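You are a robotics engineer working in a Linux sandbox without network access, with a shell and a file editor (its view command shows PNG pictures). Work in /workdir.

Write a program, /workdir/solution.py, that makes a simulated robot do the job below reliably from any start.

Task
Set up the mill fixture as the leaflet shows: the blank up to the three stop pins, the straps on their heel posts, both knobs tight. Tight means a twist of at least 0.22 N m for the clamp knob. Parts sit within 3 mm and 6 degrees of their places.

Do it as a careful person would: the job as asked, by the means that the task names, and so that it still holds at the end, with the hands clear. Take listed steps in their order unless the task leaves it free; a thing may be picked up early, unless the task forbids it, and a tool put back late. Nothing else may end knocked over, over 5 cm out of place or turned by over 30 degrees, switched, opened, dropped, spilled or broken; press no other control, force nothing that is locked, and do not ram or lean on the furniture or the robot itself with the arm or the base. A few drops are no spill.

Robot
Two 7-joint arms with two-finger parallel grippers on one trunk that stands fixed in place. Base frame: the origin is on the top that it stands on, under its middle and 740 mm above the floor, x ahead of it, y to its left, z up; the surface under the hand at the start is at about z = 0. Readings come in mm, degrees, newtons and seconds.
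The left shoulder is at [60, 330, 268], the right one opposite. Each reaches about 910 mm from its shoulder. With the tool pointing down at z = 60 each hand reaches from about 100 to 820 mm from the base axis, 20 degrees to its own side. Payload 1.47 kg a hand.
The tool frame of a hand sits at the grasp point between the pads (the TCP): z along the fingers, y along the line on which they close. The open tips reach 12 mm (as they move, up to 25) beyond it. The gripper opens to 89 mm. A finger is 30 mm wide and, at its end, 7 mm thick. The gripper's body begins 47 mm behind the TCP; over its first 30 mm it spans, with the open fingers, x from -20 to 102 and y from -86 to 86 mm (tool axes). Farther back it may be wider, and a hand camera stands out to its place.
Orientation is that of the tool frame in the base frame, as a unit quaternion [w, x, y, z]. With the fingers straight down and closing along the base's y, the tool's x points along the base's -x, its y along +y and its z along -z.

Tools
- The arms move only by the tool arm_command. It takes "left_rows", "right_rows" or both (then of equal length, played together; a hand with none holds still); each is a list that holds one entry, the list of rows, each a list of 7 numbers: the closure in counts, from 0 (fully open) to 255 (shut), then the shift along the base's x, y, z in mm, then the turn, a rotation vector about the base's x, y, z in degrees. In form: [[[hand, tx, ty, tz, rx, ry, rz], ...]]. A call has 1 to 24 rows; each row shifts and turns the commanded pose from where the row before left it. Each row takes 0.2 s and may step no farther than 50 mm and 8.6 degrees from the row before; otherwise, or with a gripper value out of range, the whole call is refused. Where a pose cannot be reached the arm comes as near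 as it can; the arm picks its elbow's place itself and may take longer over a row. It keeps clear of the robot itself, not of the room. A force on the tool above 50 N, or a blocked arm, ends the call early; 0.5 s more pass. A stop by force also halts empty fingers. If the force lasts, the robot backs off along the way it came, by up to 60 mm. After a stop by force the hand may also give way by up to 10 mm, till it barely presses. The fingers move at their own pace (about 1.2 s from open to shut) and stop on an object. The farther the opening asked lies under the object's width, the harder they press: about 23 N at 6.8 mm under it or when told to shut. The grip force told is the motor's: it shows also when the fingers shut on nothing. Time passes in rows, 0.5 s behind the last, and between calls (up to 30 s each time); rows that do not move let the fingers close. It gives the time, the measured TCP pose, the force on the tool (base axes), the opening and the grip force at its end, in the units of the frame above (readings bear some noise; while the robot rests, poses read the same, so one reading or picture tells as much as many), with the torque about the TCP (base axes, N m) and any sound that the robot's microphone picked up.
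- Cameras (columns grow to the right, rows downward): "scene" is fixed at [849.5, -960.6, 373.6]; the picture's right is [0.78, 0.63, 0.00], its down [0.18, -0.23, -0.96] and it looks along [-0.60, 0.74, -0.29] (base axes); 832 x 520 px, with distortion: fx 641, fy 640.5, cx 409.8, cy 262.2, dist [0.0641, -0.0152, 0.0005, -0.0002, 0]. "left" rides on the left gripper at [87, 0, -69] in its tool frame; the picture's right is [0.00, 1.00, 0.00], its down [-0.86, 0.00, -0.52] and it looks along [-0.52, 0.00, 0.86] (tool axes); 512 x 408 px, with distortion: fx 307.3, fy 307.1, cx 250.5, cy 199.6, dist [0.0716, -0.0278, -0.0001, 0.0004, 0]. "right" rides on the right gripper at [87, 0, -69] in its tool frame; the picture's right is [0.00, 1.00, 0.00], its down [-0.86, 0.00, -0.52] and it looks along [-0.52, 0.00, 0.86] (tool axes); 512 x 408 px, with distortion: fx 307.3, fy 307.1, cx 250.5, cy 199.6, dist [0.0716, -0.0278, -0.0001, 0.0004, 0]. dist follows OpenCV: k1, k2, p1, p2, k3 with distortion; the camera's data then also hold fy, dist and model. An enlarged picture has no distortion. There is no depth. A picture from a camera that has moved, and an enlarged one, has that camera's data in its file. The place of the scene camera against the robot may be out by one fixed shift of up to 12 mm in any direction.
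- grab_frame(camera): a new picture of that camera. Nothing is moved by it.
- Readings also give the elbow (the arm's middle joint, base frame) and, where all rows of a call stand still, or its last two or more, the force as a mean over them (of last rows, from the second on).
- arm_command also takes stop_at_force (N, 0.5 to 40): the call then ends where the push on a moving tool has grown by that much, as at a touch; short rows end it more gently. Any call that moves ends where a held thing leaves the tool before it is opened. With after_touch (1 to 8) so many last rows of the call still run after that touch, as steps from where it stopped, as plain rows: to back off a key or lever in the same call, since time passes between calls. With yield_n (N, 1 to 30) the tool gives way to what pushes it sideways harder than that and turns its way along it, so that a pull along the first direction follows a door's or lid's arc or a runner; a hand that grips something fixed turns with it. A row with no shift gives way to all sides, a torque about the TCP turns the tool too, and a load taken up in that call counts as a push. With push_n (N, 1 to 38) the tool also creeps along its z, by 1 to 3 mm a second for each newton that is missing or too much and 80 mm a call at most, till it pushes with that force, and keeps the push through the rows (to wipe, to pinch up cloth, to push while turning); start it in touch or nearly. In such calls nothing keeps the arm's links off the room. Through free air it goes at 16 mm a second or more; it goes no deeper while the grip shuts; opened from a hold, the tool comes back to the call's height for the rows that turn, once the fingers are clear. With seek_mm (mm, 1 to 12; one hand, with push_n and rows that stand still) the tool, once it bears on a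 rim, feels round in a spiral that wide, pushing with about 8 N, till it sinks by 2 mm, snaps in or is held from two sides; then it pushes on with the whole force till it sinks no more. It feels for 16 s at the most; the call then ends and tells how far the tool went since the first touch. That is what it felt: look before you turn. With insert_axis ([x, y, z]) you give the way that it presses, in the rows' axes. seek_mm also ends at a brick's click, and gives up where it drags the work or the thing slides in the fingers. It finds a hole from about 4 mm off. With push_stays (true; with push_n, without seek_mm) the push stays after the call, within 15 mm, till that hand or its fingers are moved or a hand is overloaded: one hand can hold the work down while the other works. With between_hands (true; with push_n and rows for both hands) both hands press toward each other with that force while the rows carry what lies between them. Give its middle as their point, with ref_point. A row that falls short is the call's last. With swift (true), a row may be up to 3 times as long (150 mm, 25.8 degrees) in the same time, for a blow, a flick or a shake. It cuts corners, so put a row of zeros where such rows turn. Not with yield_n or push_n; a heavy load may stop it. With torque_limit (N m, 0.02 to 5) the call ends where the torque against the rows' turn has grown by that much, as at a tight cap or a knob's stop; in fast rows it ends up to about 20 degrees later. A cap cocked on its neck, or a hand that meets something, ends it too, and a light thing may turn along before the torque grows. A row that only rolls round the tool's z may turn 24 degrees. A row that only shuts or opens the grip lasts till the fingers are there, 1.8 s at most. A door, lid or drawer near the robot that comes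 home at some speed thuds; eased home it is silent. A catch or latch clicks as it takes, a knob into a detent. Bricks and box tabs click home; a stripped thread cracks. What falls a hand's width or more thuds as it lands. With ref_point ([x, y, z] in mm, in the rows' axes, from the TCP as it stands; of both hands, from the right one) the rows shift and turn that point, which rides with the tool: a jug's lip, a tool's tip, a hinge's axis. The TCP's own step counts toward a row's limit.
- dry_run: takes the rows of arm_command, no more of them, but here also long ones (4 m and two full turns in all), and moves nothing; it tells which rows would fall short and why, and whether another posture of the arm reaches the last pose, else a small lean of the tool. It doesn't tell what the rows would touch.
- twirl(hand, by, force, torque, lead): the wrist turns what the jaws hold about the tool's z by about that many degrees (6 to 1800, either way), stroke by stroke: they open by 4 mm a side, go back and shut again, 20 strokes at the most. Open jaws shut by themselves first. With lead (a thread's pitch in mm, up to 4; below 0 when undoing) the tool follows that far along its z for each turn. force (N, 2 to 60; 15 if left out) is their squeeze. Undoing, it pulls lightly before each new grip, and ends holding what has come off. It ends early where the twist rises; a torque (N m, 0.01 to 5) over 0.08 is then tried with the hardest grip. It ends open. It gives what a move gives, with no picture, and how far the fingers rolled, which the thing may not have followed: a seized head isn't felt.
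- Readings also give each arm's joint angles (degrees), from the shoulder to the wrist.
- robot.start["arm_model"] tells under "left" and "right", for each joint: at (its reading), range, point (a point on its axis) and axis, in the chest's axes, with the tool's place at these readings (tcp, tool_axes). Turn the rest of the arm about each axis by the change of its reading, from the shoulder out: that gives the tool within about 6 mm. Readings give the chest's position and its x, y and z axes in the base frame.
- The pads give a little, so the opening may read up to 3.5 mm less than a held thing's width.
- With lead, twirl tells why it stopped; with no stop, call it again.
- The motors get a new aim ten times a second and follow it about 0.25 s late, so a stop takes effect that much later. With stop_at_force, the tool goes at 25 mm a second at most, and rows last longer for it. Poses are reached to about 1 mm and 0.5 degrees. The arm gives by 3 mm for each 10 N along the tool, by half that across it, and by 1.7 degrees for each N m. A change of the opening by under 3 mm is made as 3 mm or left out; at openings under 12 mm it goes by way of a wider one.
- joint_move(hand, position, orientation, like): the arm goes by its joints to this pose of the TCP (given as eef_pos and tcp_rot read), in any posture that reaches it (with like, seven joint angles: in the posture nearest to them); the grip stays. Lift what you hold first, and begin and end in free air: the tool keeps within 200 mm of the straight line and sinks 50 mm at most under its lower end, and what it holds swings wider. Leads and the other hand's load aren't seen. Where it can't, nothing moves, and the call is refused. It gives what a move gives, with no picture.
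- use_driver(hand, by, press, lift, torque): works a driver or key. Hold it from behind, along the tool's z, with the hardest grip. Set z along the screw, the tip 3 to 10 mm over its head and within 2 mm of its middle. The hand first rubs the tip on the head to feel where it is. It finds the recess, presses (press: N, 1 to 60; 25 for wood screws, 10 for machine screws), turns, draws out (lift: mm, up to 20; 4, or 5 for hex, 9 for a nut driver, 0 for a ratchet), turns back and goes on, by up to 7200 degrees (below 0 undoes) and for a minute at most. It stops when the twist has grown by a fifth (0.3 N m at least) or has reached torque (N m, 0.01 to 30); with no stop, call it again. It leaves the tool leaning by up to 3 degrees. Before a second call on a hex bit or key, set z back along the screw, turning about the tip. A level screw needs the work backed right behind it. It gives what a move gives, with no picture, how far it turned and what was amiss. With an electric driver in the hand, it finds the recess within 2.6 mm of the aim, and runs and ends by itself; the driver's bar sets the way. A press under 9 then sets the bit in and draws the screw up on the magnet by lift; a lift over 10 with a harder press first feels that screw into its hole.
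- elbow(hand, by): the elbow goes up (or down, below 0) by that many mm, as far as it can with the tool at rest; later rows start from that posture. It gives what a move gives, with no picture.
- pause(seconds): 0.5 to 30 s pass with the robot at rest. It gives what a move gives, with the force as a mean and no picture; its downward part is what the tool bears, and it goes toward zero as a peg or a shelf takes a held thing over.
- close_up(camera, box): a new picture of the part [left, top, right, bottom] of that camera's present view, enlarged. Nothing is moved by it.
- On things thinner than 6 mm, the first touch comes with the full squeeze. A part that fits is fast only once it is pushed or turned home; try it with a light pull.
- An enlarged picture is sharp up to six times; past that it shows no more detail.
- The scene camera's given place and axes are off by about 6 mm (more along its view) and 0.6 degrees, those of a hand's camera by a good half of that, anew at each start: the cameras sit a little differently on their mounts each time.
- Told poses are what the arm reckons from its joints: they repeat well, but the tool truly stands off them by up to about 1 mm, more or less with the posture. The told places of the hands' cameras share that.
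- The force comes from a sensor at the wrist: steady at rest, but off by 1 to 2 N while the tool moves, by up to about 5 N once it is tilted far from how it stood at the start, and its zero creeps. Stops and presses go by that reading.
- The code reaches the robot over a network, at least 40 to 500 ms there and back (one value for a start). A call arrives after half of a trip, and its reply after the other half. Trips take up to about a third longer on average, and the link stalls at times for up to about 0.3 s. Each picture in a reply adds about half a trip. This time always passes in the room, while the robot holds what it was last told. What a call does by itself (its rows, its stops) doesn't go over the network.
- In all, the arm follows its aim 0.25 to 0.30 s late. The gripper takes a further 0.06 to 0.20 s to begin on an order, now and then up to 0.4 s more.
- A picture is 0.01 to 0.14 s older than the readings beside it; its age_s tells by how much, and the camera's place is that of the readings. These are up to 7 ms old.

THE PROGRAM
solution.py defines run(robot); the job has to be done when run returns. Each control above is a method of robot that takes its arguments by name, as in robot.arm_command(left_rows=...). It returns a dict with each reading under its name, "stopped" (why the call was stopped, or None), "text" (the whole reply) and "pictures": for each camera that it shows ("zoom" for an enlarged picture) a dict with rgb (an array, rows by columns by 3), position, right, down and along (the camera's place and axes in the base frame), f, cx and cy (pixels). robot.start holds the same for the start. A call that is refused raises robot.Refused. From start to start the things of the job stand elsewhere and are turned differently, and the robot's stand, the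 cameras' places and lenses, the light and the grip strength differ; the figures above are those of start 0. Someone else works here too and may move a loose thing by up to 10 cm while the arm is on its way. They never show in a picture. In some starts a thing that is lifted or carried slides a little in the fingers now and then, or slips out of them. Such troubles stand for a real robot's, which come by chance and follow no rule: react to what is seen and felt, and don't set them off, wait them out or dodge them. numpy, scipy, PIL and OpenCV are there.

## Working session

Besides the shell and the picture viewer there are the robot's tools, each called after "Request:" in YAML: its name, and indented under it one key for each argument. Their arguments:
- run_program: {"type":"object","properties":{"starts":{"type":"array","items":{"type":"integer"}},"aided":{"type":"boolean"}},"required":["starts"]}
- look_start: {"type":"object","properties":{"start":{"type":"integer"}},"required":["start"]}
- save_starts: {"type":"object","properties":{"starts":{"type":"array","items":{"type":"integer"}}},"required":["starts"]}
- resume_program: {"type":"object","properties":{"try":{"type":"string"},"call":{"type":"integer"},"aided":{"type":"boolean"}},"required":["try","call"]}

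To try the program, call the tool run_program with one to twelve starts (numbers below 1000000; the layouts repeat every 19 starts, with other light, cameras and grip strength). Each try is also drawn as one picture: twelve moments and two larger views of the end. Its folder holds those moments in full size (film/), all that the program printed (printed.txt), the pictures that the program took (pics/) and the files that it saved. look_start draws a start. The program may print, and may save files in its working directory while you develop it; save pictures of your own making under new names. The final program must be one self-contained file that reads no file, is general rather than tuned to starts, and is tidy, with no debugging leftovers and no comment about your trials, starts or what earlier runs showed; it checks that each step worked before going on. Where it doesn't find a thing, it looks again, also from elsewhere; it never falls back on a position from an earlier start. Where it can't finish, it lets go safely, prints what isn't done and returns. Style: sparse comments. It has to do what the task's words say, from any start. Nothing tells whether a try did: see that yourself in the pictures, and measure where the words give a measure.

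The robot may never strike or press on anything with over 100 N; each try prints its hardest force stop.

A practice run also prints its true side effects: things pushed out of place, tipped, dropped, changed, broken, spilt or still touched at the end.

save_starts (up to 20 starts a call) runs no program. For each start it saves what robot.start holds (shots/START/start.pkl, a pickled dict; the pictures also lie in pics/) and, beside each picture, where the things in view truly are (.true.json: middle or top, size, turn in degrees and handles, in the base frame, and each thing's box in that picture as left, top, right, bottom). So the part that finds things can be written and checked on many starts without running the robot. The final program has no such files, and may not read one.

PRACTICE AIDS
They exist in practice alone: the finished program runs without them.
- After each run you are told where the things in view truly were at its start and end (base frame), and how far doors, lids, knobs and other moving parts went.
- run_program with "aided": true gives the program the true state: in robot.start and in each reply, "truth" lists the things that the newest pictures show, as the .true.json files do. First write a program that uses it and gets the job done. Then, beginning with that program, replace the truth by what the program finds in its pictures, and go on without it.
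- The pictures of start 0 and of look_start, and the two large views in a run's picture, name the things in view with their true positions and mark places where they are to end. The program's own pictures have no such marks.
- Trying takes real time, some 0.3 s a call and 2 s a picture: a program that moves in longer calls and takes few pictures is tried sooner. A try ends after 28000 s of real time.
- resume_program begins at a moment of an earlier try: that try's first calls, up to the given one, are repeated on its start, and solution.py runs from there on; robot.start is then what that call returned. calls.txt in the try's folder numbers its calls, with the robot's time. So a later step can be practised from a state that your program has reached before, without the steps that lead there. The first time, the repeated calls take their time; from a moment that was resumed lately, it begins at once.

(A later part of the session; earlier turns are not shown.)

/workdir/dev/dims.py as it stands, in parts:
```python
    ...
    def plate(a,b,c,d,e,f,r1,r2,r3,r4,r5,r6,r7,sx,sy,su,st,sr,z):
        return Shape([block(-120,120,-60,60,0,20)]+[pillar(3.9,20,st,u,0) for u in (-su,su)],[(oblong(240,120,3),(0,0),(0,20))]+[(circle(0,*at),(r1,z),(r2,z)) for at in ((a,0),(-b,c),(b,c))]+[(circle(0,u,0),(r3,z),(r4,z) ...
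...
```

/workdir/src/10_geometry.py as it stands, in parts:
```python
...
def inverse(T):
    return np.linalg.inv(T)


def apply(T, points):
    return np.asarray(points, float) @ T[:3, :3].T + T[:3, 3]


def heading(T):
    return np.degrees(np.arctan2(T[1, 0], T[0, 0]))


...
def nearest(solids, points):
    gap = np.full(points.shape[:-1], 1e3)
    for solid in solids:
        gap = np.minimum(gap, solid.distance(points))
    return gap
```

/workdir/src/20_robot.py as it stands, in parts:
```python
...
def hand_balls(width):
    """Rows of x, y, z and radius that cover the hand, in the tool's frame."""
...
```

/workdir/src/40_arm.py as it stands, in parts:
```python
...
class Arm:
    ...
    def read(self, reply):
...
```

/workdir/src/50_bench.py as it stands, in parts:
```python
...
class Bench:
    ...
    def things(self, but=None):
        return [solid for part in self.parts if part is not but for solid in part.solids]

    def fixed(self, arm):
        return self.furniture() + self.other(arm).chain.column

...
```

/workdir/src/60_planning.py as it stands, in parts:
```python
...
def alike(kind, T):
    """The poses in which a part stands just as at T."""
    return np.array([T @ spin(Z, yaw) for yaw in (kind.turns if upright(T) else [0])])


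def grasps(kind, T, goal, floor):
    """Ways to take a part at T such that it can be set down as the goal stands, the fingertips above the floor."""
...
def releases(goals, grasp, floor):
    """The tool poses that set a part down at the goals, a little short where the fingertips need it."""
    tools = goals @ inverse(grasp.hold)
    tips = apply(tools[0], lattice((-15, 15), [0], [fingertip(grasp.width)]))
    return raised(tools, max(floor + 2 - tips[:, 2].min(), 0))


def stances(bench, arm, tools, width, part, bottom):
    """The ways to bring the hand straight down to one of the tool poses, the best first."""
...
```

```bash
cd /workdir; cat src/50_bench.py src/60_planning.py
```

```text
# ---------------------------------------------------------------- the bench

CLUTTER = 80.0


class Bench:
    """What is known of the bench, and the ways to learn more."""

    def __init__(self, robot):
        self.arms = [Arm(robot, side) for side in ("left", "right")]
        self.plate = self.leaflet = None
        self.parts = []

    def other(self, arm):
        return self.arms[arm is self.arms[0]]

    def furniture(self):
        if self.leaflet is None:
            return TRUNK + [block(250, 2000, -2000, 2000, 0, 290)]
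        wall = max(440, apply(inverse(self.plate) @ self.leaflet, 195 * Y)[1])
        return (TRUNK + PLATE.at(self.plate) + SHEET.at(self.leaflet @ LEAN)
                + [EASEL.at(self.leaflet), block(-2000, 2000, wall, 2000, 0, 2000).at(self.plate)])

    def things(self, but=None):
        return [solid for part in self.parts if part is not but for solid in part.solids]

    def fixed(self, arm):
        return self.furniture() + self.other(arm).chain.column

    def postures(self, arm, goals, balls, solids, margin):
        """The goals that the arm reaches with room to spare: their indices, its postures and the room."""
        index, q = arm.chain.postures(np.asarray(goals))
        room = arm.chain.clearance(q, balls, solids) if len(q) else np.zeros(0)
        return index[room > margin], q[room > margin], room[room > margin]

    def travel(self, arm, goal, load=()):
        """Takes the arm to a posture, over all that may lie on the bench and round the other arm."""
        other = self.other(arm)
        solids = self.furniture() + [TABLE.at(pose(CLUTTER * Z))]
        way = np.linspace(arm.joints, goal, 8)
        balls = hand_balls(OPEN)

        def room(q):
            return arm.chain.clearance(way[2:], balls, other.chain.solids(q)).min()

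        if room(other.joints) < 110:
            parks = PARK + np.outer(np.arange(-30, 121, 30), np.eye(7)[0]) * other.outward
            parks = parks[other.chain.clearance(parks, balls, solids) > 15]
            for park in sorted(parks, key=room, reverse=True)[:3]:
                if room(park) < room(other.joints) + 15 or other.travel(park, solids + arm.chain.solids(arm.joints)):
                    break
        return arm.travel(goal, solids + other.chain.solids(other.joints), load)

    def watch_from(self, arm, goals):
        """Takes the camera to one of the tool poses."""
        _, q, _ = self.postures(arm, goals, hand_balls(OPEN), self.fixed(arm) + [TABLE], 25)
        if any(self.travel(arm, goal) for goal in sorted(q, key=arm.effort)[:3]):
            arm.rest()
            return True
        return False

    def get_bearings(self):
        for arm in self.arms:
            arm.shift(max(420 - arm.tool[2, 3], 0) * Z)
        for arm in self.arms + self.arms[:1]:
            arm.travel(PARK, self.furniture() + [TABLE] + self.other(arm).chain.solids(self.other(arm).joints))
        views = []
        for x, y in ((290, 60), (290, -60), (340, 230), (340, -230), (440, 60), (150, 170), (150, -170)):
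            arm = self.arms[y < 0]
            if self.watch_from(arm, [pose((x, y, 450), tool_frame(180, 31))]):
                views.append(arm.look())
                self.plate = find_plate(views[-1]) if self.plate is None else self.plate
            for view in views[::-1] if self.plate is not None else ():
                self.leaflet = find_leaflet(view, self.plate)
                if self.leaflet is not None:
                    return
        raise Trouble("the fixture plate and its leaflet were not found")

    def calibrate(self, arm):
        """Finds how the camera sits on the hand, from pictures of the plate from several sides."""
        tilts, yaws = lattice((0, 28), range(0, 360, 20)).T
        aims = [pose(self.plate[:3, 3] + 20 * Z - frame @ apply(LENS, 290 * Z), frame)
                for frame in map(tool_frame, yaws, tilts)]
        index, q, _ = self.postures(arm, aims, hand_balls(OPEN), self.fixed(arm) + [TABLE], 30)
        tilts, yaws = tilts[index], yaws[index]
        spread = 1e3 - np.array([arm.effort(goal) for goal in q]) - 5 * tilts
        views = []
        while len(views) < 10 and spread.max(initial=0) > 0:
            k = spread.argmax()
            spread = np.minimum(spread, np.hypot((yaws - yaws[k] + 180) % 360 - 180, 4 * (tilts - tilts[k])) - 25)
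            if self.travel(arm, q[k]):
                arm.rest()
                views += [arm.look(apply(self.plate, lattice((0, u), (-62, 62), [DECK]))) for u in (-122, 122)]

        def place(x, view):
            return view.T @ inverse(view.told @ twist(x[:6])) @ self.plate @ twist(x[6:])

        x, quality = align(views, PLATE, place, (4, 4, 4, 0.5, 0.5, 0.5, 5, 5, 0.1, 0, 0, 1), 6, self.things())
        if len(views) < 6 or quality < 0.6:
            raise Trouble(f"the {arm.side} camera could not be set by the plate")
        arm.lens_error, self.plate = x[:6], self.plate @ twist(x[6:])

    def screens(self, view, point, radius, but=None):
        """The solids that may hide something near the point."""
        sight = np.linspace(point, view.eye, 25)
        return [solid for solid in self.things(but) + self.furniture() if solid.distance(sight).min() < radius + 10]

    def tops(self, kind):
        """What a part may lie on: the solid, and the places of the holes that it may stand in."""
        tops = [(PLATE.solids[0].at(self.plate), apply(self.plate, np.insert(PIN_HOLES + POST_HOLES, 2, DECK, 1)))]
        tops += [(part.solids[0], apply(part.T, np.insert(RACK_HOLES, 2, 22, 1)))
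                 for part in self.parts if part.kind.shape is RACK]
        return [] if kind.shape is RACK else tops

    def credit(self, view, kind, T, quality, but=None):
        """A fit's quality, less where little of the part shows, and nil where no part can rest so."""
        shape, tops = kind.shape, self.tops(kind)
        middle, points = apply(T, shape.middle), apply(T, shape.points)
        under = max([holes[0, 2] for top, holes in tops if top.distance(middle * (1, 1, 0) + Z) < 0], default=0)
        sunk = kind.shank * any(norm(holes[:, :2] - middle[:2]).min() < 4 for _, holes in tops)
        depth = under - points[:, 2].min()
        solids = self.things(but) + self.fixed(self.arms[0]) + self.arms[0].chain.column
        if min(abs(depth), abs(depth - sunk)) > 4 or nearest(solids, middle) < 1:
            return 0.0
        shown = len(shape.edges(T, view, 100, self.screens(view, middle, shape.radius, but))[0]) / 100
        return quality * min(1, shown * view.holds(view.project(points)).mean() / 0.7)

    def identify(self, view, kind, point, reach, but=None):
        """The pose of a part of that kind that the view shows within reach of the point, and how well it fits."""
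        pixel, shape = view.project(point), kind.shape
        screens = self.screens(view, point, reach + shape.radius, but)
        levels = [(0.0, kind.rests)]
        for top, holes in self.tops(kind):
            level = holes[0, 2]
            if top.distance(view.ground(pixel, level + 10)[0] - 10 * Z) < reach:
                levels += [(level, kind.rests)] + [(level - kind.shank, kind.rests[:1])] * bool(kind.shank)
        poses = [pose((*view.ground(pixel, level + apply(rest, shape.middle)[2])[0, :2], level)) @ rest
                 for level, ways in levels for rest in ways]
        step = max(reach / 12, 1.0)
        fits = [settle([view], shape, T, freedom(kind, T), 1.5 * step, screens)
                for score, T in match(view, shape, poses, disc(reach, step), 0.6 * step, screens)[:6] if score > 0.2]
        return max([(T, self.credit(view, kind, T, quality, but)) for T, quality in fits],
                   key=lambda fit: fit[1], default=(None, 0.0))

    def missing(self, kind):
        return kind.count - sum(part.kind is kind for part in self.parts)

    def inspect(self, arm, kind, point, reach):
        """Looks closely at a place for a part of that kind, and notes it if it is there."""
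        half = kind.shape.radius + reach
        view = arm.look(point + lattice((-half, half), (-half, half), [0]))
        T, quality = self.identify(view, kind, point, reach)
        if quality > 0.55 and coloured(view, kind, T, arm.wood):
            self.parts.append(Part(kind, T))

    def scan(self, arm, kinds):
        """Looks for the missing parts in all that the camera now sees."""
        view = arm.look()
        T, quality = settle([view], SHEET, self.leaflet @ LEAN, (4, 4, 0, 0, 0, 1), 6)
        if quality > 0.85 and view.holds(view.project(apply(self.leaflet, lattice((-210, 210), [0], [0])))).all():
            self.leaflet = T @ inverse(LEAN)
        robot = [solid for each in self.arms for solid in each.chain.solids(each.joints)[:-1]]
        for kind in filter(self.missing, kinds):
            colours, arm.wood = tints(view, self.furniture() + self.things() + robot)
            points = spots(view, kind, colours)
            for top, holes in self.tops(kind)[1:] if kind.shank else ():
                light = sample(view.rgb.max(2), view.project(holes))
                points[1:1] = list(holes[light > 1.5 * light.min()] + 5 * Z)
            points = [point for point in points if norm(point - view.eye) < 1.45 * view.eye[2]
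                      and view.holds(view.project(point), 8)]
            for point in points[:kind.count + 3]:
                if self.missing(kind) and nearest(self.things(), point) > 1:
                    self.inspect(arm, kind, point, 8 + 0.6 * kind.shape.radius)

    def survey(self, kinds, cells, height):
        """Looks over the cells, from as many places as it takes to find the parts."""
        corners = cells[:, None] + np.array([(20, 20, 0), (-20, -20, 0), (20, -20, 30), (-20, 20, 30)])
        screens = self.furniture() + [solid for arm in self.arms for solid in arm.chain.column]
        eyes = np.unique((cells[:, :2] / 130).round(), axis=0) * 130
        frames = [tool_frame(yaw, 28) for yaw in range(0, 360, 90)]
        goals = np.array([pose(np.r_[eye, height] - frame @ LENS[:3, 3], frame) for eye in eyes for frame in frames])
        fingers = finger_solids(OPEN)
        lookouts = []
        for arm in self.arms:
            for k, q, _ in zip(*self.postures(arm, goals, hand_balls(OPEN), self.fixed(arm) + [TABLE], 35)):
                eye = apply(goals[k], LENS[:3, 3])
                local = apply(inverse(goals[k] @ LENS), corners)
                seen = (np.abs(local[..., :2]) < local[..., 2:] * (0.72, 0.57)).all((1, 2))
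                seen &= norm(cells - eye) < 1.3 * height
                seen[seen] = ~(hidden(screens, corners[seen], eye).any(1) | hidden(
                    fingers, apply(inverse(goals[k]), corners[seen]), LENS[:3, 3], 2).any(1))
                lookouts.append((arm, q, seen))
        worth = np.exp(-norm(cells - np.median(cells, 0)) / 300)
        while lookouts and any(self.missing(kind) for kind in kinds):
            gains = [worth[seen].sum() / (1 + arm.effort(q) / 400) for arm, q, seen in lookouts]
            arm, q, seen = lookouts.pop(np.argmax(gains))
            if max(gains) < 0.05:
                break
            if self.travel(arm, q):
                arm.rest()
                self.scan(arm, kinds)
                worth[seen] *= 0.002

    def search(self, kinds, near=None):
        """Finds the missing parts: first near a place, then all over the bench, at last from lower down."""
        cells = apply(self.plate, lattice(np.arange(-700, 701, 40), np.arange(-420, 301, 40), [0]))
        cells = cells[np.min([norm(cells - arm.chain.shoulder) for arm in self.arms], 0) < 900]
        rounds = [(cells, 430), (cells, 330)]
        if near is not None:
            rounds.insert(0, (cells[norm(cells[:, :2] - near[:2]) < 220], 330))
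        for where, height in rounds:
            if any(self.missing(kind) for kind in kinds):
                self.survey(kinds, where, height)


# ---------------------------------------------------------------- planning a transfer

GAP = 9.0
HOVER = CLUTTER + 24

Grasp = namedtuple("Grasp", "cost hold width")
Stance = namedtuple("Stance", "cost index tool posture")
Plan = namedtuple("Plan", "cost arm part grasp pick goals floor")


def lowest(kind, T):
    return apply(T, kind.shape.points)[:, 2].min()


def upright(T):
    return abs(T[2, 2]) > 0.9


def alike(kind, T):
    """The poses in which a part stands just as at T."""
    return np.array([T @ spin(Z, yaw) for yaw in (kind.turns if upright(T) else [0])])


def grasps(kind, T, goal, floor):
    """Ways to take a part at T such that it can be set down as the goal stands, the fingertips above the floor."""
    waist, shift = apply(T, kind.waist * Z), goal @ inverse(T)
    sinks = kind.shank and goal[2, 3] < floor - 5 and not upright(T)
    aside, bite = lattice(np.arange(-13, 14), np.arange(0.5, 10.1, 0.5)).T
    sides = (0,) if upright(T) and upright(goal) and 180 in kind.turns else (0, 180)
    found = []
    for (axis, width), side, tilt, early in product(kind.pinches, sides, (0, 15, -15, 30, -30, 45, -45, 60),
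                                                    (0, 7) if sinks else (0,)):
        across = T[:3, :3] @ axis
        frame = tool_frame(np.degrees(np.arctan2(-across[0], across[1])) + side, tilt)
        lean = np.degrees(np.arccos(np.clip(-shift[2, :3] @ frame[:, 2], -1, 1)))
        if abs(across[2]) > 0.2 or abs(goal[2, :3] @ axis) > 0.1 or lean > 62:
            continue
        tips = waist + np.add.outer((-15, 15), aside)[..., None] * frame[:, 0] + bite[:, None] * frame[:, 2]
        fits = (tips[..., 2] > lowest(kind, T) + 1.5) & (apply(shift, tips)[..., 2] > floor + 2.4 - early)
        depth = fits.all(0) * (np.minimum(bite, 15 - np.abs(aside)) - 0.02 * np.abs(aside))
        k = depth.argmax()
        if depth[k] > 2:
            tool = pose(waist + frame @ (aside[k], 0, bite[k] - fingertip(width)), frame)
            cost = 0.4 * abs(tilt) + 0.5 * lean + 8 * max(7 - depth[k], 0) + early + 40 * (width > 60)
            found.append(Grasp(cost, inverse(tool) @ T, width))
    return sorted(found, key=lambda grasp: grasp.cost)


def releases(goals, grasp, floor):
    """The tool poses that set a part down at the goals, a little short where the fingertips need it."""
    tools = goals @ inverse(grasp.hold)
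    tips = apply(tools[0], lattice((-15, 15), [0], [fingertip(grasp.width)]))
    return raised(tools, max(floor + 2 - tips[:, 2].min(), 0))


def stances(bench, arm, tools, width, part, bottom):
    """The ways to bring the hand straight down to one of the tool poses, the best first."""
    balls = np.vstack([hand_balls(width), hand_balls(min(width + GAP, OPEN))])
    points = np.einsum("nij,kj->nki", tools[:, :3, :3], balls[:, :3]) + tools[:, None, :3, 3]
    fixed = bench.fixed(arm) + [TABLE]
    solids = [solid for solid in fixed + bench.things(part) if solid.distance(tools[0, :3, 3]) < 260]
    gaps = np.array([(nearest(solids, points + rise * Z) - balls[:, 3]).min(1) for rise in (0, 6, 18, 36, 65)])
    free = np.flatnonzero((gaps[0] > 0.6) & (gaps[1:].min(0) > 1.5))
    if not len(free):
        return []
    rise = max(HOVER - min(bottom, (points[..., 2] - balls[:, 3]).min()), 50)
    balls = hand_balls(width + GAP)
    index, high, room = bench.postures(arm, raised(tools[free], rise), balls, fixed, 6)
    if not len(index):
        return []
    index = free[index]
    low, reached = arm.chain.solve(tools[index], high)
    room = np.minimum(room, arm.chain.clearance(low, balls[balls[:, 3] > 20], fixed))
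    cost = (4 * np.maximum(7 - gaps[1:, index].min(0), 0) + 0.6 * np.maximum(30 - room, 0)
            + 0.4 * np.maximum(62 - high[:, 3], 0) + 0.15 * np.maximum(np.abs(high[:, 4]) - 50, 0)
            + 0.02 * np.abs(high[:, 6]))
    return [Stance(cost[k], index[k], tools[index[k]], high[k]) for k in np.argsort(cost) if reached[k] and room[k] > 3]


def plan_transfer(bench, part, T, goals, floor):
    """The best way for one arm to take the part from T to one of the goals, or None."""
    kind, best = part.kind, None
    for grasp in grasps(kind, T, goals[0], floor):
        if best and grasp.cost > best.cost:
            break
        tools = releases(goals, grasp, floor)
        if kind.shape is KNOB and floor and tools[0, 2, 2] > -0.999:
            continue
        for arm in bench.arms:
            if max(norm(at[:2, 3] - arm.chain.shoulder[:2]) for at in (T, goals[0])) > 920:
                continue
            picks = stances(bench, arm, alike(kind, T) @ inverse(grasp.hold), grasp.width, part, lowest(kind, T))
            places = picks and stances(bench, arm, tools, grasp.width, part, lowest(kind, goals[0]))
            if places and (not best or grasp.cost + picks[0].cost + places[0].cost < best.cost):
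                best = Plan(grasp.cost + picks[0].cost + places[0].cost, arm, part, grasp, picks[0], goals, floor)
    return best


def free_spots(bench, part):
    """Places on the bench with room for a part and the fingers, those handy for both arms first."""
    spots = apply(bench.plate, lattice(np.arange(-350, 351, 25), np.arange(-200, 151, 25), [10]))
    room = nearest(bench.fixed(bench.arms[0]) + bench.arms[0].chain.column + bench.things(part), spots)
    stretch = np.max([np.abs(norm(spots - arm.chain.shoulder * (1, 1, 0)) - 420) for arm in bench.arms], 0)
    worth = np.where(room > part.kind.shape.radius + 25, np.minimum(room, 110) * 3 - stretch, -np.inf)
    while worth.max() > -np.inf:
        spot = spots[worth.argmax()]
        worth[norm(spots - spot) < 80] = -np.inf
        yield spot[:2]


def plan_detour(bench, part, goals):
    """A transfer to a free spot, in a pose from which the part can go on to the goals; or None."""
    kind = part.kind
    now = pose(frame=part.T[:3, :3])
    ways = [now] + [spin(Z, 0)] * (now[2, 2] < 0.9) + [spin(Y, 90) @ spin(Z, 180 * k) for k in (0, 1) if now[2, 2] < -0.9]
    for spot, way in product(list(free_spots(bench, part))[:8], ways):
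        way = pose(-apply(way, kind.shape.middle) * (1, 1, 0) - lowest(kind, way) * Z) @ way
        for yaw in [0] if upright(way) and len(kind.turns) > 4 else range(0, 360, 45):
            stage = flat(*spot, yaw) @ way
            if apart(stage, part.T) > 20 or norm(rotvec(stage[:3, :3] @ now[:3, :3].T)) > 20:
                if goals is None or plan_transfer(bench, part, stage, goals, DECK):
                    plan = plan_transfer(bench, part, part.T, alike(kind, stage), 0)
                    if plan:
                        return plan
    return None
```

```bash
cd /workdir; cat solution.py dev/load.py dev/offline.py dev/hooks.py; cat /tmp/a.py
```

```text
import sys,pickle; sys.path.insert(0,'/workdir/dev')
import load; exec(load.source('50')); exec(open('/workdir/dev/hooks.py').read())
trace(Bench,'identify','calibrate','get_bearings','travel','survey','scan')
def run(robot):
    b=Bench(Spy(robot))
    b.get_bearings()
    for a in b.arms[::-1]:
        b.calibrate(a); log(a.side,np.round(a.lens_error,2).tolist(),fmt(b.plate))
    b.search(KINDS)
    for p in b.parts: log(fmt(p))
    pickle.dump((b.plate,b.leaflet,[a.lens_error for a in b.arms],[(p.kind.name,p.T) for p in b.parts]),open('bench.pkl','wb'))
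    print('missing',[(k.name,b.missing(k)) for k in KINDS if b.missing(k)],_state)
import glob
def source(upto='99'):
    return ''.join(open(f).read() for f in sorted(glob.glob('/workdir/src/*.py')) if f.split('/')[-1][:2]<=upto)
import sys,json,glob,pickle,time; sys.path.insert(0,'/workdir/dev')
import load; exec(load.source())
np.set_printoptions(precision=1,suppress=True,linewidth=170)
def pic(f):
    p=json.load(open(f[:-4]+'.json')); p['rgb']=cv2.imread(f)[:,:,::-1]; return p
def zooms(d): return sorted(glob.glob(d+'/pics/*_zoom.png'))
def mont(ims,cols,out='/workdir/tmp/m.png',scale=1):
    h=max(i.shape[0] for i in ims); w=max(i.shape[1] for i in ims)
    M=np.zeros((-(-len(ims)//cols)*h,cols*w,3),np.uint8)
    for k,i in enumerate(ims):
        if i.ndim==2: i=np.dstack([i]*3)
        M[k//cols*h:k//cols*h+i.shape[0],k%cols*w:k%cols*w+i.shape[1]]=np.clip(i,0,255)[:,:,::-1]
    if scale!=1: M=cv2.resize(M,None,fx=scale,fy=scale,interpolation=cv2.INTER_AREA)
    cv2.imwrite(out,M)
def label(im,t,p=(4,16),c=(255,0,255),s=.5):
    cv2.putText(im,str(t),(int(p[0]),int(p[1])),0,s,c,1); return im
def dots(im,uv,c=(0,255,0),r=1):
    for u in np.reshape(uv,(-1,2)): cv2.circle(im,(int(round(np.clip(u[0],-1e4,1e4))),int(round(np.clip(u[1],-1e4,1e4)))),r,c,-1)
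    return im
def truth(i):
    seen={}
    for c in ('scene','left','right'):
        for t in json.load(open(f'/workdir/shots/{i%19}/pics/000_{c}.true.json'))['things']: seen[(t['name'],tuple(t['centre']))]=t
    return list(seen.values())
def overlay(view,shape,T,c=(0,255,0),im=None,n=200,r=0):
    im=np.ascontiguousarray(view.rgb.astype(np.uint8)) if im is None else im
    p,nn=shape.edges(T,view,n)
    return dots(im,view.project(apply(T,p)),c,r)
import time as _t, pickle as _p, functools as _f, builtins as _b
np.set_printoptions(precision=1,suppress=True,linewidth=170)
_log=open('log.txt','w'); _t0=_t.time(); _c0=_t.process_time(); _state={'n':0,'z':0,'t':0}
def log(*a): _b.print('[%d z%d t%.0f r%.0f]'%(_state['n'],_state['z'],_state['t'],_t.time()-_t0),*a,file=_log,flush=True)
class Spy:
    def __init__(s,r): s._r=r; s.start=r.start; s.Refused=r.Refused
    def __getattr__(s,k):
        f=getattr(s._r,k)
        def g(**kw):
            try: r=f(**kw)
            except s._r.Refused as e:
                _state['n']+=1; log('REFUSED',k,str(e)[:300]); raise
            _state['n']+=1; _state['t']=r.get('time',_state['t'])
            if k=='close_up': _state['z']+=1
            if r.get('stopped'): log('  stopped',k,str(r['stopped'])[:200])
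            if k=='twirl' or 'seek_mm' in kw or 'sound' in r['text'] or 'out of reach' in r['text'] or 'fall short' in r['text']:
                log('  text',k,' | '.join(l for l in r['text'].split('\n') if not any(w in l for w in ('eef_pos','tcp_rot','joint angles','elbow:','chest','joints allow','moment:','wrist_force','time:','grasp_force')))[:600])
            return r
        return g
def fmt(v):
    if isinstance(v,np.ndarray) and v.shape==(4,4):
        return '<%.1f %.1f %.1f y%.1f z(%.2f %.2f %.2f)>'%(*v[:3,3],heading(v),*v[:3,2])
    if isinstance(v,np.ndarray): return np.array2string(v,precision=1) if v.size<13 else 'arr%s'%(v.shape,)
    if isinstance(v,Kind): return v.name
    if isinstance(v,Part): return v.kind.name+fmt(v.T)
    if isinstance(v,Arm): return v.side
    if isinstance(v,(float,np.floating)): return '%.2f'%v
    if isinstance(v,(tuple,list)): return '('+', '.join(fmt(x) for x in v)+')' if len(v)<8 else 'list%d'%len(v)
    if isinstance(v,(str,int,bool,np.bool_)) or v is None: return str(v)
    return type(v).__name__
def trace(owner,*names):
    for name in names:
        def wrap(f,name=name):
            @_f.wraps(f)
            def g(*a,**k):
                try: r=f(*a,**k)
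                except Trouble as e: log(name,*[fmt(x) for x in a[owner is not None:]],'TROUBLE',e); raise
                log(name,*[fmt(x) for x in a[owner is not None:]],'->',fmt(r)); return r
            return g
        if owner is None: globals()[name]=wrap(globals()[name])
        else: setattr(owner,name,wrap(getattr(owner,name)))
exec(open('/workdir/dev/offline.py').read()); exec(open('/workdir/dev/hooks.py').read())
class R: pass
def mk(d):
    k=int(d.split('start')[1]); r=R(); r.start=pickle.load(open(f'/workdir/shots/{k%19}/start.pkl','rb'))
    b=Bench(r); b.plate,b.leaflet,le,parts=pickle.load(open(d+'/bench.pkl','rb'))
    b.parts=[Part(KIND[n],T) for n,T in parts if norm(T[:2,3])>40]; return k,b
for d in sorted(glob.glob('/workdir/runs/00[89]_*')):
    k,b=mk(d); line=f'{k}:'; t0=time.time()
    for seat in SEATS:
        T=b.plate@(flat(6,-10)@seat.T if seat.kind.name=='blank' else seat.T)
        goals=alike(seat.kind,T)
        loose=[p for p in b.parts if p.kind is seat.kind and p.seat is None]
        if not loose: line+=' -'; continue
        plans=[p for p in (plan_transfer(b,p,p.T,goals,DECK) for p in loose) if p]
        if plans:
            p=min(plans,key=lambda p:p.cost); line+=f' {seat.kind.name}:{p.arm.side[0]}{p.cost:.0f}'
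        else:
            p=plan_detour(b,loose[0],goals); line+=f' {seat.kind.name}:DETOUR'+(f'({p.arm.side[0]}{p.cost:.0f})' if p else 'FAIL'+fmt(loose[0]))
        part=p.part if p else loose[0]; part.T=T; part.seat=seat
    print(line,round(time.time()-t0))
```

View /workdir/start0/pics/000_scene.png

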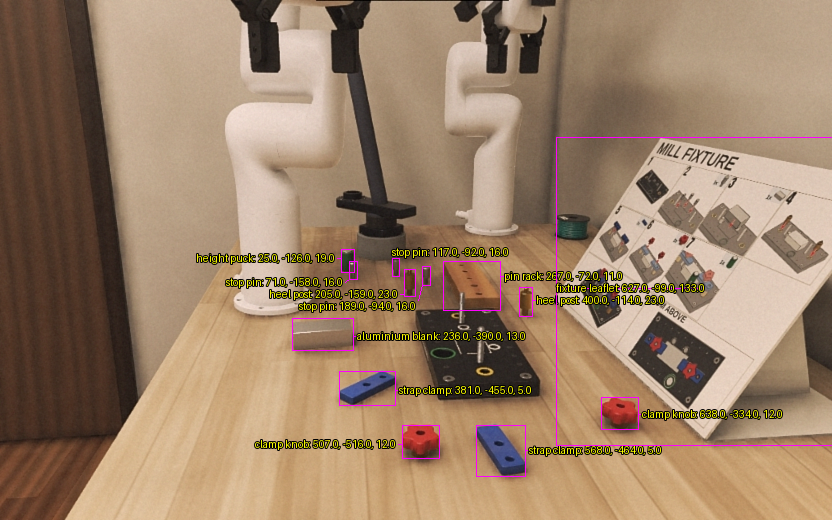

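```bash
cd /workdir; sed -i 's/\[spin(Z, 0)\] \* (now\[2, 2\] < 0.9)/[spin(Z, 0)] * int(now[2, 2] < 0.9)/' src/60_planning.py; cp /tmp/a.py dev/plantest.py; cd tmp; timeout 550 python3 ../dev/plantest.py; ls /workdir/tmp | head -50
```

```text
0: pin:l22 pin:r0 pin:l20 blank:r54 post:l4 post:r5 strap:r35 strap:DETOURFAILstrap<568.2 -463.1 -1.7 y-36.0 z(0.00 0.00 1.00)> knob:r0 knob:r0 puck:DETOURFAILpuck<22.4 -127.9 -3.0 y14.9 z(0.00 0.00 1.00)> 51
7: pin:l23 pin:l13 pin:DETOUR(l24) blank:l52 post:l4 post:l84 strap:l35 strap:r36 knob:l0 knob:l1 puck:DETOURFAILpuck<711.8 436.0 -2.6 y1.9 z(0.00 0.00 1.00)> 21
1: pin:l23 pin:l2 pin:l1 blank:l37 post:l4 post:l5 strap:r34 strap:r47 knob:r0 knob:l9 puck:DETOURFAILpuck<568.6 253.7 0.0 y0.0 z(0.00 0.00 1.00)> 22
10: pin:r22 pin:r0 - blank:l2 post:l5 post:r19 strap:l35 strap:r69 knob:l0 knob:l27 puck:DETOURFAILpuck<220.6 173.3 0.0 y0.0 z(0.00 0.00 1.00)> 25
2: pin:l23 pin:l1 - blank:l2 post:l5 post:r18 strap:r39 strap:r66 knob:l0 knob:l1 puck:DETOURFAILpuck<584.3 547.2 0.0 y0.0 z(0.00 0.00 1.00)> 25
3: pin:l23 pin:l2 pin:DETOURFAILpin<489.0 347.8 7.0 y47.2 z(0.68 0.73 0.00)> blank:DETOUR(l24) post:l4 post:l16 strap:l34 strap:l35 knob:l0 knob:DETOUR(r1) puck:DETOURFAILpuck<534.9 433.5 0.0 y0.0 z(0.00 0.00 1.00)> 37
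4: pin:l23 pin:r1 pin:l25 blank:l38 post:l4 post:r7 strap:l35 strap:r51 knob:l0 knob:l1 puck:DETOURFAILpuck<298.9 268.6 0.0 y0.0 z(0.00 0.00 1.00)> 26
5: pin:l22 pin:r1 pin:l0 blank:r49 post:l3 post:r6 strap:r35 strap:r34 knob:r1 knob:r6 puck:DETOURFAILpuck<461.7 -74.8 0.0 y0.0 z(0.00 0.00 1.00)> 25
6: pin:l23 pin:l2 - blank:l15 post:l4 post:l5 strap:r35 strap:l35 knob:r1 knob:DETOUR(l26) puck:DETOURFAILpuck<697.5 387.9 0.0 y0.0 z(0.00 0.00 1.00)> 20
8: pin:l23 pin:r0 pin:l1 blank:l37 post:l4 post:l7 strap:l34 strap:r34 knob:l0 knob:DETOUR(r7) puck:DETOURFAILpuck<475.0 537.2 0.0 y0.0 z(0.00 0.00 1.00)> 23
9: pin:l23 pin:l1 pin:l1 blank:l87 post:r3 post:l5 strap:r34 strap:l46 knob:l0 knob:l11 puck:DETOURFAILpuck<363.4 385.8 0.0 y0.0 z(0.00 0.00 1.00)> 23
cal0.pkl
chains.pkl
geo.pkl
geo.py
geo2.py
geo3.py
log.txt
m.png
m2.png
mont.py
ov.py
ov0.png
ov1.png
ov2.png
ov3.png
ov4.png
plates.pkl
room.py
t1.py
t2.py
t3.py
```

```bash
cd /workdir/tmp; cat > /tmp/b.py <<'E'
src=open('/workdir/dev/plantest.py').read().split('for d in')[0]; exec(src)
k,b=mk('/workdir/runs/009_start1')
for seat in SEATS[:-1]:
    p=[p for p in b.parts if p.kind is seat.kind and p.seat is None][0]; p.T=b.plate@seat.T; p.seat=seat
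p=[p for p in b.parts if p.seat is None and p.kind.name=='puck'][0]
goals=alike(p.kind,b.plate@SEATS[-1].T)
print(fmt(p),fmt(goals[0]))
gs=grasps(p.kind,p.T,goals[0],DECK); print([(round(g.cost),fmt(g.hold)) for g in gs])
g=gs[0]; tools=releases(goals,g,DECK); print(fmt(tools[0]))
for arm in b.arms:
    print(len(stances(b,arm,alike(p.kind,p.T)@inverse(g.hold),g.width,p,0)),len(stances(b,arm,tools,g.width,p,12)))
balls = np.vstack([hand_balls(24), hand_balls(33)])
for t in tools:
    pts=apply(t,balls[:,:3]); gg=nearest(b.fixed(b.arms[0])+b.things(p),pts)-balls[:,3]; print(round(heading(inverse(b.plate)@t)),round(gg.min(),1),balls[gg.argmin()])
E
python3 /tmp/b.py
```

```text
puck<568.6 253.7 0.0 y0.0 z(0.00 0.00 1.00)> <290.3 223.8 11.1 y-134.7 z(0.00 0.00 1.00)>
[(0, '<0.0 0.0 41.9 y180.0 z(-0.00 0.00 -1.00)>'), (13, '<-7.0 0.0 41.0 y180.0 z(0.26 0.00 -0.97)>'), (13, '<7.0 0.0 41.0 y180.0 z(-0.26 0.00 -0.97)>'), (27, '<-14.5 0.0 38.3 y180.0 z(0.50 0.00 -0.87)>'), (27, '<14.5 0.0 38.3 y180.0 z(-0.50 0.00 -0.87)>'), (40, '<-22.1 0.0 34.0 y180.0 z(0.71 0.00 -0.71)>'), (40, '<22.1 0.0 34.0 y180.0 z(-0.71 0.00 -0.71)>'), (54, '<-26.4 0.0 28.4 y180.0 z(0.87 0.00 -0.50)>')]
<290.3 223.8 53.0 y45.3 z(-0.00 -0.00 -1.00)>
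21 2
0 2
-180 -6.6 [ -8.   28.5 -21.5  12. ]
-165 -2.6 [-7.5 23.5 24.5  0. ]
-150 -2.8 [-15.   23.5  24.5   0. ]
-135 -5.2 [-15.   23.5  24.5   0. ]
-120 -2.7 [-15.   23.5  24.5   0. ]
-105 1.4 [-15.   23.5  24.5   0. ]
-90 4.2 [ -8.  -28.5 -21.5  12. ]
-75 -1.7 [ -8.  -28.5 -21.5  12. ]
-60 -6.0 [  0.  -40.5 -39.5  23. ]
-45 -8.6 [ -8.  -28.5 -21.5  12. ]
-30 -7.0 [  0.  -36.  -39.1  23. ]
-15 -8.4 [  8.  -28.5 -21.5  12. ]
0 -6.6 [  8.  -28.5 -21.5  12. ]
15 -2.6 [  7.5 -23.5  24.5   0. ]
30 -2.8 [ 15.  -23.5  24.5   0. ]
45 -5.2 [ 15.  -23.5  24.5   0. ]
60 -2.7 [ 15.  -23.5  15.5   0. ]
75 1.4 [ 15.  -23.5  24.5   0. ]
90 4.2 [  8.   28.5 -21.5  12. ]
105 -1.7 [  8.   28.5 -21.5  12. ]
120 -6.0 [  0.   40.5 -39.5  23. ]
135 -8.6 [  8.   28.5 -21.5  12. ]
150 -7.0 [  0.   36.  -39.1  23. ]
165 -8.4 [ -8.   28.5 -21.5  12. ]
```

```bash
cd /workdir/tmp; sed -i 's/part.T=T; part.seat=seat/part.T=b.plate@seat.T; part.seat=seat/' ../dev/plantest.py; cat > /tmp/b.py <<'E'
src=open('/workdir/dev/plantest.py').read().split('for d in')[0]; exec(src)
k,b=mk('/workdir/runs/008_start0')
print(fmt(b.plate),fmt(b.leaflet))
for seat in SEATS[:6]:
    p=[p for p in b.parts if p.kind is seat.kind and p.seat is None][0]; p.T=b.plate@seat.T; p.seat=seat
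for p in [p for p in b.parts if p.seat is None and p.kind.name=='strap']:
  for seat in SEATS[6:8]:
    goals=alike(p.kind,b.plate@seat.T)
    print(fmt(p),fmt(goals[0]))
    gs=grasps(p.kind,p.T,goals[0],DECK)
    for g in gs[:14]:
        tools=releases(goals,g,DECK); arm=b.arms[1]
        pk=stances(b,arm,alike(p.kind,p.T)@inverse(g.hold),g.width,p,0); pl=stances(b,arm,tools,g.width,p,45)
        balls = np.vstack([hand_balls(g.width), hand_balls(g.width+9)])
        gg=nearest(b.fixed(arm)+b.things(p),apply(tools[0],balls[:,:3]))-balls[:,3]
        g2=nearest(b.fixed(arm)+b.things(p)+[TABLE],apply(p.T@inverse(g.hold),balls[:,:3]))-balls[:,3]
        print('  ',round(g.cost),g.width,fmt(g.hold),[round(s.cost) for s in pk],[round(s.cost) for s in pl],round(gg.min(),1),balls[gg.argmin()],round(g2.min(),1),balls[g2.argmin()])
E
python3 /tmp/b.py
```

```text
<415.6 -290.9 -0.1 y-44.7 z(0.00 0.00 1.00)> <565.4 -169.4 0.0 y-42.5 z(0.00 0.00 1.00)>
strap<568.2 -463.1 -1.7 y-36.0 z(0.00 0.00 1.00)> <368.7 -244.4 44.9 y135.3 z(0.00 0.00 1.00)>
   32 24 <-0.0 -0.0 26.9 y180.0 z(-0.00 0.00 -1.00)> [] [1] 7.1 [-15.  -12.   24.9   0. ] 0.3 [-15.  -19.   24.9   0. ]
   32 24 <0.0 0.0 26.9 y-0.0 z(-0.00 0.00 -1.00)> [] [2] 7.1 [15.  12.  24.9  0. ] 0.3 [-15.  -19.   24.9   0. ]
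   51 24 <-13.3 -0.0 27.2 y180.0 z(0.26 0.00 -0.97)> [] [2, 18] 8.1 [ -7.5 -12.   15.9   0. ] 0.1 [-15.  -19.   24.9   0. ]
   51 24 <13.3 -0.0 27.2 y180.0 z(-0.26 0.00 -0.97)> [] [1] 8.1 [ 11.  -18.    2.9   6.5] 0.1 [ 15.  -19.   24.9   0. ]
   51 24 <-13.3 -0.0 27.2 y-0.0 z(0.26 -0.00 -0.97)> [] [3] 8.1 [-11.  -18.    2.9   6.5] 0.1 [-15.  -19.   24.9   0. ]
   51 24 <13.3 -0.0 27.2 y-0.0 z(-0.26 0.00 -0.97)> [] [2, 18] 8.1 [  7.5 -12.   15.9   0. ] 0.1 [ 15.  -19.   24.9   0. ]
   72 72 <-0.0 0.0 19.9 y90.0 z(-0.00 0.00 -1.00)> [] [3] 2.0 [-15.  -43.   17.9   0. ] 0.3 [-15.  -43.   17.9   0. ]
   72 72 <0.0 0.0 19.9 y-90.0 z(-0.00 0.00 -1.00)> [] [1] 2.0 [-7.5 36.  17.9  0. ] 0.3 [-15.  -43.   17.9   0. ]
   91 72 <-13.3 -0.0 20.2 y90.0 z(0.26 0.00 -0.97)> [] [3] 1.8 [-15.  -43.   17.9   0. ] 0.1 [-15.  -43.   17.9   0. ]
   91 72 <13.3 0.0 20.2 y90.0 z(-0.26 -0.00 -0.97)> [] [3, 18] 1.8 [ 15.  -43.   17.9   0. ] 0.1 [ 15.  -43.   17.9   0. ]
   91 72 <-13.3 0.0 20.2 y-90.0 z(0.26 -0.00 -0.97)> [] [1, 20] 1.8 [-15.   36.   17.9   0. ] 0.1 [-15.  -43.   17.9   0. ]
   91 72 <13.3 0.0 20.2 y-90.0 z(-0.26 0.00 -0.97)> [] [0] 1.8 [15.  43.  17.9  0. ] 0.1 [15.  43.  17.9  0. ]
strap<568.2 -463.1 -1.7 y-36.0 z(0.00 0.00 1.00)> <462.5 -337.3 44.9 y-44.7 z(0.00 0.00 1.00)>
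   32 24 <-0.0 -0.0 26.9 y180.0 z(-0.00 0.00 -1.00)> [] [3] 7.1 [-15.  -12.   24.9   0. ] 0.3 [-15.  -19.   24.9   0. ]
   32 24 <0.0 0.0 26.9 y-0.0 z(-0.00 0.00 -1.00)> [] [1] 7.1 [15.  12.  24.9  0. ] 0.3 [-15.  -19.   24.9   0. ]
   51 24 <-13.3 -0.0 27.2 y180.0 z(0.26 0.00 -0.97)> [] [3] 8.1 [ -7.5 -12.   15.9   0. ] 0.1 [-15.  -19.   24.9   0. ]
   51 24 <13.3 -0.0 27.2 y180.0 z(-0.26 0.00 -0.97)> [] [2] 8.1 [ 11.  -18.    2.9   6.5] 0.1 [ 15.  -19.   24.9   0. ]
   51 24 <-13.3 -0.0 27.2 y-0.0 z(0.26 -0.00 -0.97)> [] [1] 8.1 [-11.  -18.    2.9   6.5] 0.1 [-15.  -19.   24.9   0. ]
   51 24 <13.3 -0.0 27.2 y-0.0 z(-0.26 0.00 -0.97)> [] [1] 8.1 [ 7.5 12.  15.9  0. ] 0.1 [ 15.  -19.   24.9   0. ]
   72 72 <-0.0 0.0 19.9 y90.0 z(-0.00 0.00 -1.00)> [] [1] 2.0 [-15.  -43.   17.9   0. ] 0.3 [-15.  -43.   17.9   0. ]
   72 72 <0.0 0.0 19.9 y-90.0 z(-0.00 0.00 -1.00)> [] [3] 2.0 [-7.5 36.  17.9  0. ] 0.3 [-15.  -43.   17.9   0. ]
   91 72 <-13.3 -0.0 20.2 y90.0 z(0.26 0.00 -0.97)> [] [1] 1.8 [-15.  -43.   17.9   0. ] 0.1 [-15.  -43.   17.9   0. ]
   91 72 <13.3 0.0 20.2 y90.0 z(-0.26 -0.00 -0.97)> [] [1] 1.8 [ 15.  -43.   17.9   0. ] 0.1 [ 15.  -43.   17.9   0. ]
   91 72 <-13.3 0.0 20.2 y-90.0 z(0.26 -0.00 -0.97)> [] [3] 1.8 [-15.   36.   17.9   0. ] 0.1 [-15.  -43.   17.9   0. ]
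   91 72 <13.3 0.0 20.2 y-90.0 z(-0.26 0.00 -0.97)> [] [2] 1.8 [15.  43.  17.9  0. ] 0.1 [15.  43.  17.9  0. ]
strap<381.5 -454.3 -1.0 y87.1 z(0.00 0.00 1.00)> <368.7 -244.4 44.9 y135.3 z(0.00 0.00 1.00)>
   32 24 <-0.0 0.0 26.9 y-180.0 z(-0.00 0.00 -1.00)> [2] [1] 7.1 [-15.   12.   24.9   0. ] 1.0 [ 15.  -19.   24.9   0. ]
   32 24 <0.0 0.0 26.9 y-0.0 z(-0.00 0.00 -1.00)> [2] [2] 7.1 [15.  12.  24.9  0. ] 1.0 [-15.  -19.   24.9   0. ]
   51 24 <-13.3 0.0 27.2 y-180.0 z(0.26 -0.00 -0.97)> [3] [2, 18] 8.1 [ -7.5 -12.   15.9   0. ] 0.8 [-15.  -19.   24.9   0. ]
   51 24 <13.3 0.0 27.2 y-180.0 z(-0.26 0.00 -0.97)> [2] [1] 8.1 [ 11.  -18.    2.9   6.5] 0.8 [ 15.  -19.   24.9   0. ]
   51 24 <-13.3 -0.0 27.2 y-0.0 z(0.26 0.00 -0.97)> [3] [3] 8.1 [-11.  -18.    2.9   6.5] 0.8 [-15.  -19.   24.9   0. ]
   51 24 <13.3 0.0 27.2 y-0.0 z(-0.26 -0.00 -0.97)> [3] [2, 18] 8.1 [ 7.5 12.  15.9  0. ] 0.8 [ 15.  -19.   24.9   0. ]
   72 72 <0.0 0.0 19.9 y90.0 z(-0.00 0.00 -1.00)> [3] [3] 2.0 [ 15.  -43.   17.9   0. ] 1.0 [ 15.  -43.   17.9   0. ]
   72 72 <-0.0 0.0 19.9 y-90.0 z(-0.00 0.00 -1.00)> [1] [1] 2.0 [15.  36.  17.9  0. ] 1.0 [ 15.  -43.   17.9   0. ]
   91 72 <-13.3 0.0 20.2 y90.0 z(0.26 -0.00 -0.97)> [] [3] 1.8 [-15.  -43.   17.9   0. ] 0.8 [-15.  -43.   17.9   0. ]
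   91 72 <13.3 0.0 20.2 y90.0 z(-0.26 0.00 -0.97)> [4] [3, 18] 1.8 [ 15.  -43.   17.9   0. ] 0.8 [ 15.  -43.   17.9   0. ]
   91 72 <-13.3 0.0 20.2 y-90.0 z(0.26 0.00 -0.97)> [1] [1, 20] 1.8 [-15.   36.   17.9   0. ] 0.8 [-15.  -43.   17.9   0. ]
   91 72 <13.3 0.0 20.2 y-90.0 z(-0.26 0.00 -0.97)> [1] [0] 1.8 [15.  36.  17.9  0. ] 0.8 [ 15.  -43.   17.9   0. ]
strap<381.5 -454.3 -1.0 y87.1 z(0.00 0.00 1.00)> <462.5 -337.3 44.9 y-44.7 z(0.00 0.00 1.00)>
   32 24 <-0.0 0.0 26.9 y-180.0 z(-0.00 0.00 -1.00)> [2] [3] 7.1 [-15.  -12.   24.9   0. ] 1.0 [ 15.  -19.   24.9   0. ]
   32 24 <0.0 0.0 26.9 y-0.0 z(-0.00 0.00 -1.00)> [2] [1] 7.1 [15.  12.  24.9  0. ] 1.0 [-15.  -19.   24.9   0. ]
   51 24 <-13.3 0.0 27.2 y-180.0 z(0.26 -0.00 -0.97)> [3] [3] 8.1 [ -7.5 -12.   15.9   0. ] 0.8 [-15.  -19.   24.9   0. ]
   51 24 <13.3 0.0 27.2 y-180.0 z(-0.26 0.00 -0.97)> [2] [2] 8.1 [ 11.  -18.    2.9   6.5] 0.8 [ 15.  -19.   24.9   0. ]
   51 24 <-13.3 -0.0 27.2 y-0.0 z(0.26 0.00 -0.97)> [3] [1] 8.1 [-11.  -18.    2.9   6.5] 0.8 [-15.  -19.   24.9   0. ]
   51 24 <13.3 0.0 27.2 y-0.0 z(-0.26 -0.00 -0.97)> [3] [1] 8.1 [ 7.5 12.  15.9  0. ] 0.8 [ 15.  -19.   24.9   0. ]
   72 72 <0.0 0.0 19.9 y90.0 z(-0.00 0.00 -1.00)> [3] [1] 2.0 [ 15.  -43.   17.9   0. ] 1.0 [ 15.  -43.   17.9   0. ]
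   72 72 <-0.0 0.0 19.9 y-90.0 z(-0.00 0.00 -1.00)> [1] [3] 2.0 [15.  36.  17.9  0. ] 1.0 [ 15.  -43.   17.9   0. ]
   91 72 <-13.3 0.0 20.2 y90.0 z(0.26 -0.00 -0.97)> [] [1] 1.8 [-15.  -43.   17.9   0. ] 0.8 [-15.  -43.   17.9   0. ]
   91 72 <13.3 0.0 20.2 y90.0 z(-0.26 0.00 -0.97)> [4] [1] 1.8 [ 15.  -43.   17.9   0. ] 0.8 [ 15.  -43.   17.9   0. ]
   91 72 <-13.3 0.0 20.2 y-90.0 z(0.26 0.00 -0.97)> [1] [3] 1.8 [-15.   36.   17.9   0. ] 0.8 [-15.  -43.   17.9   0. ]
   91 72 <13.3 0.0 20.2 y-90.0 z(-0.26 0.00 -0.97)> [1] [2] 1.8 [15.  36.  17.9  0. ] 0.8 [ 15.  -43.   17.9   0. ]
```

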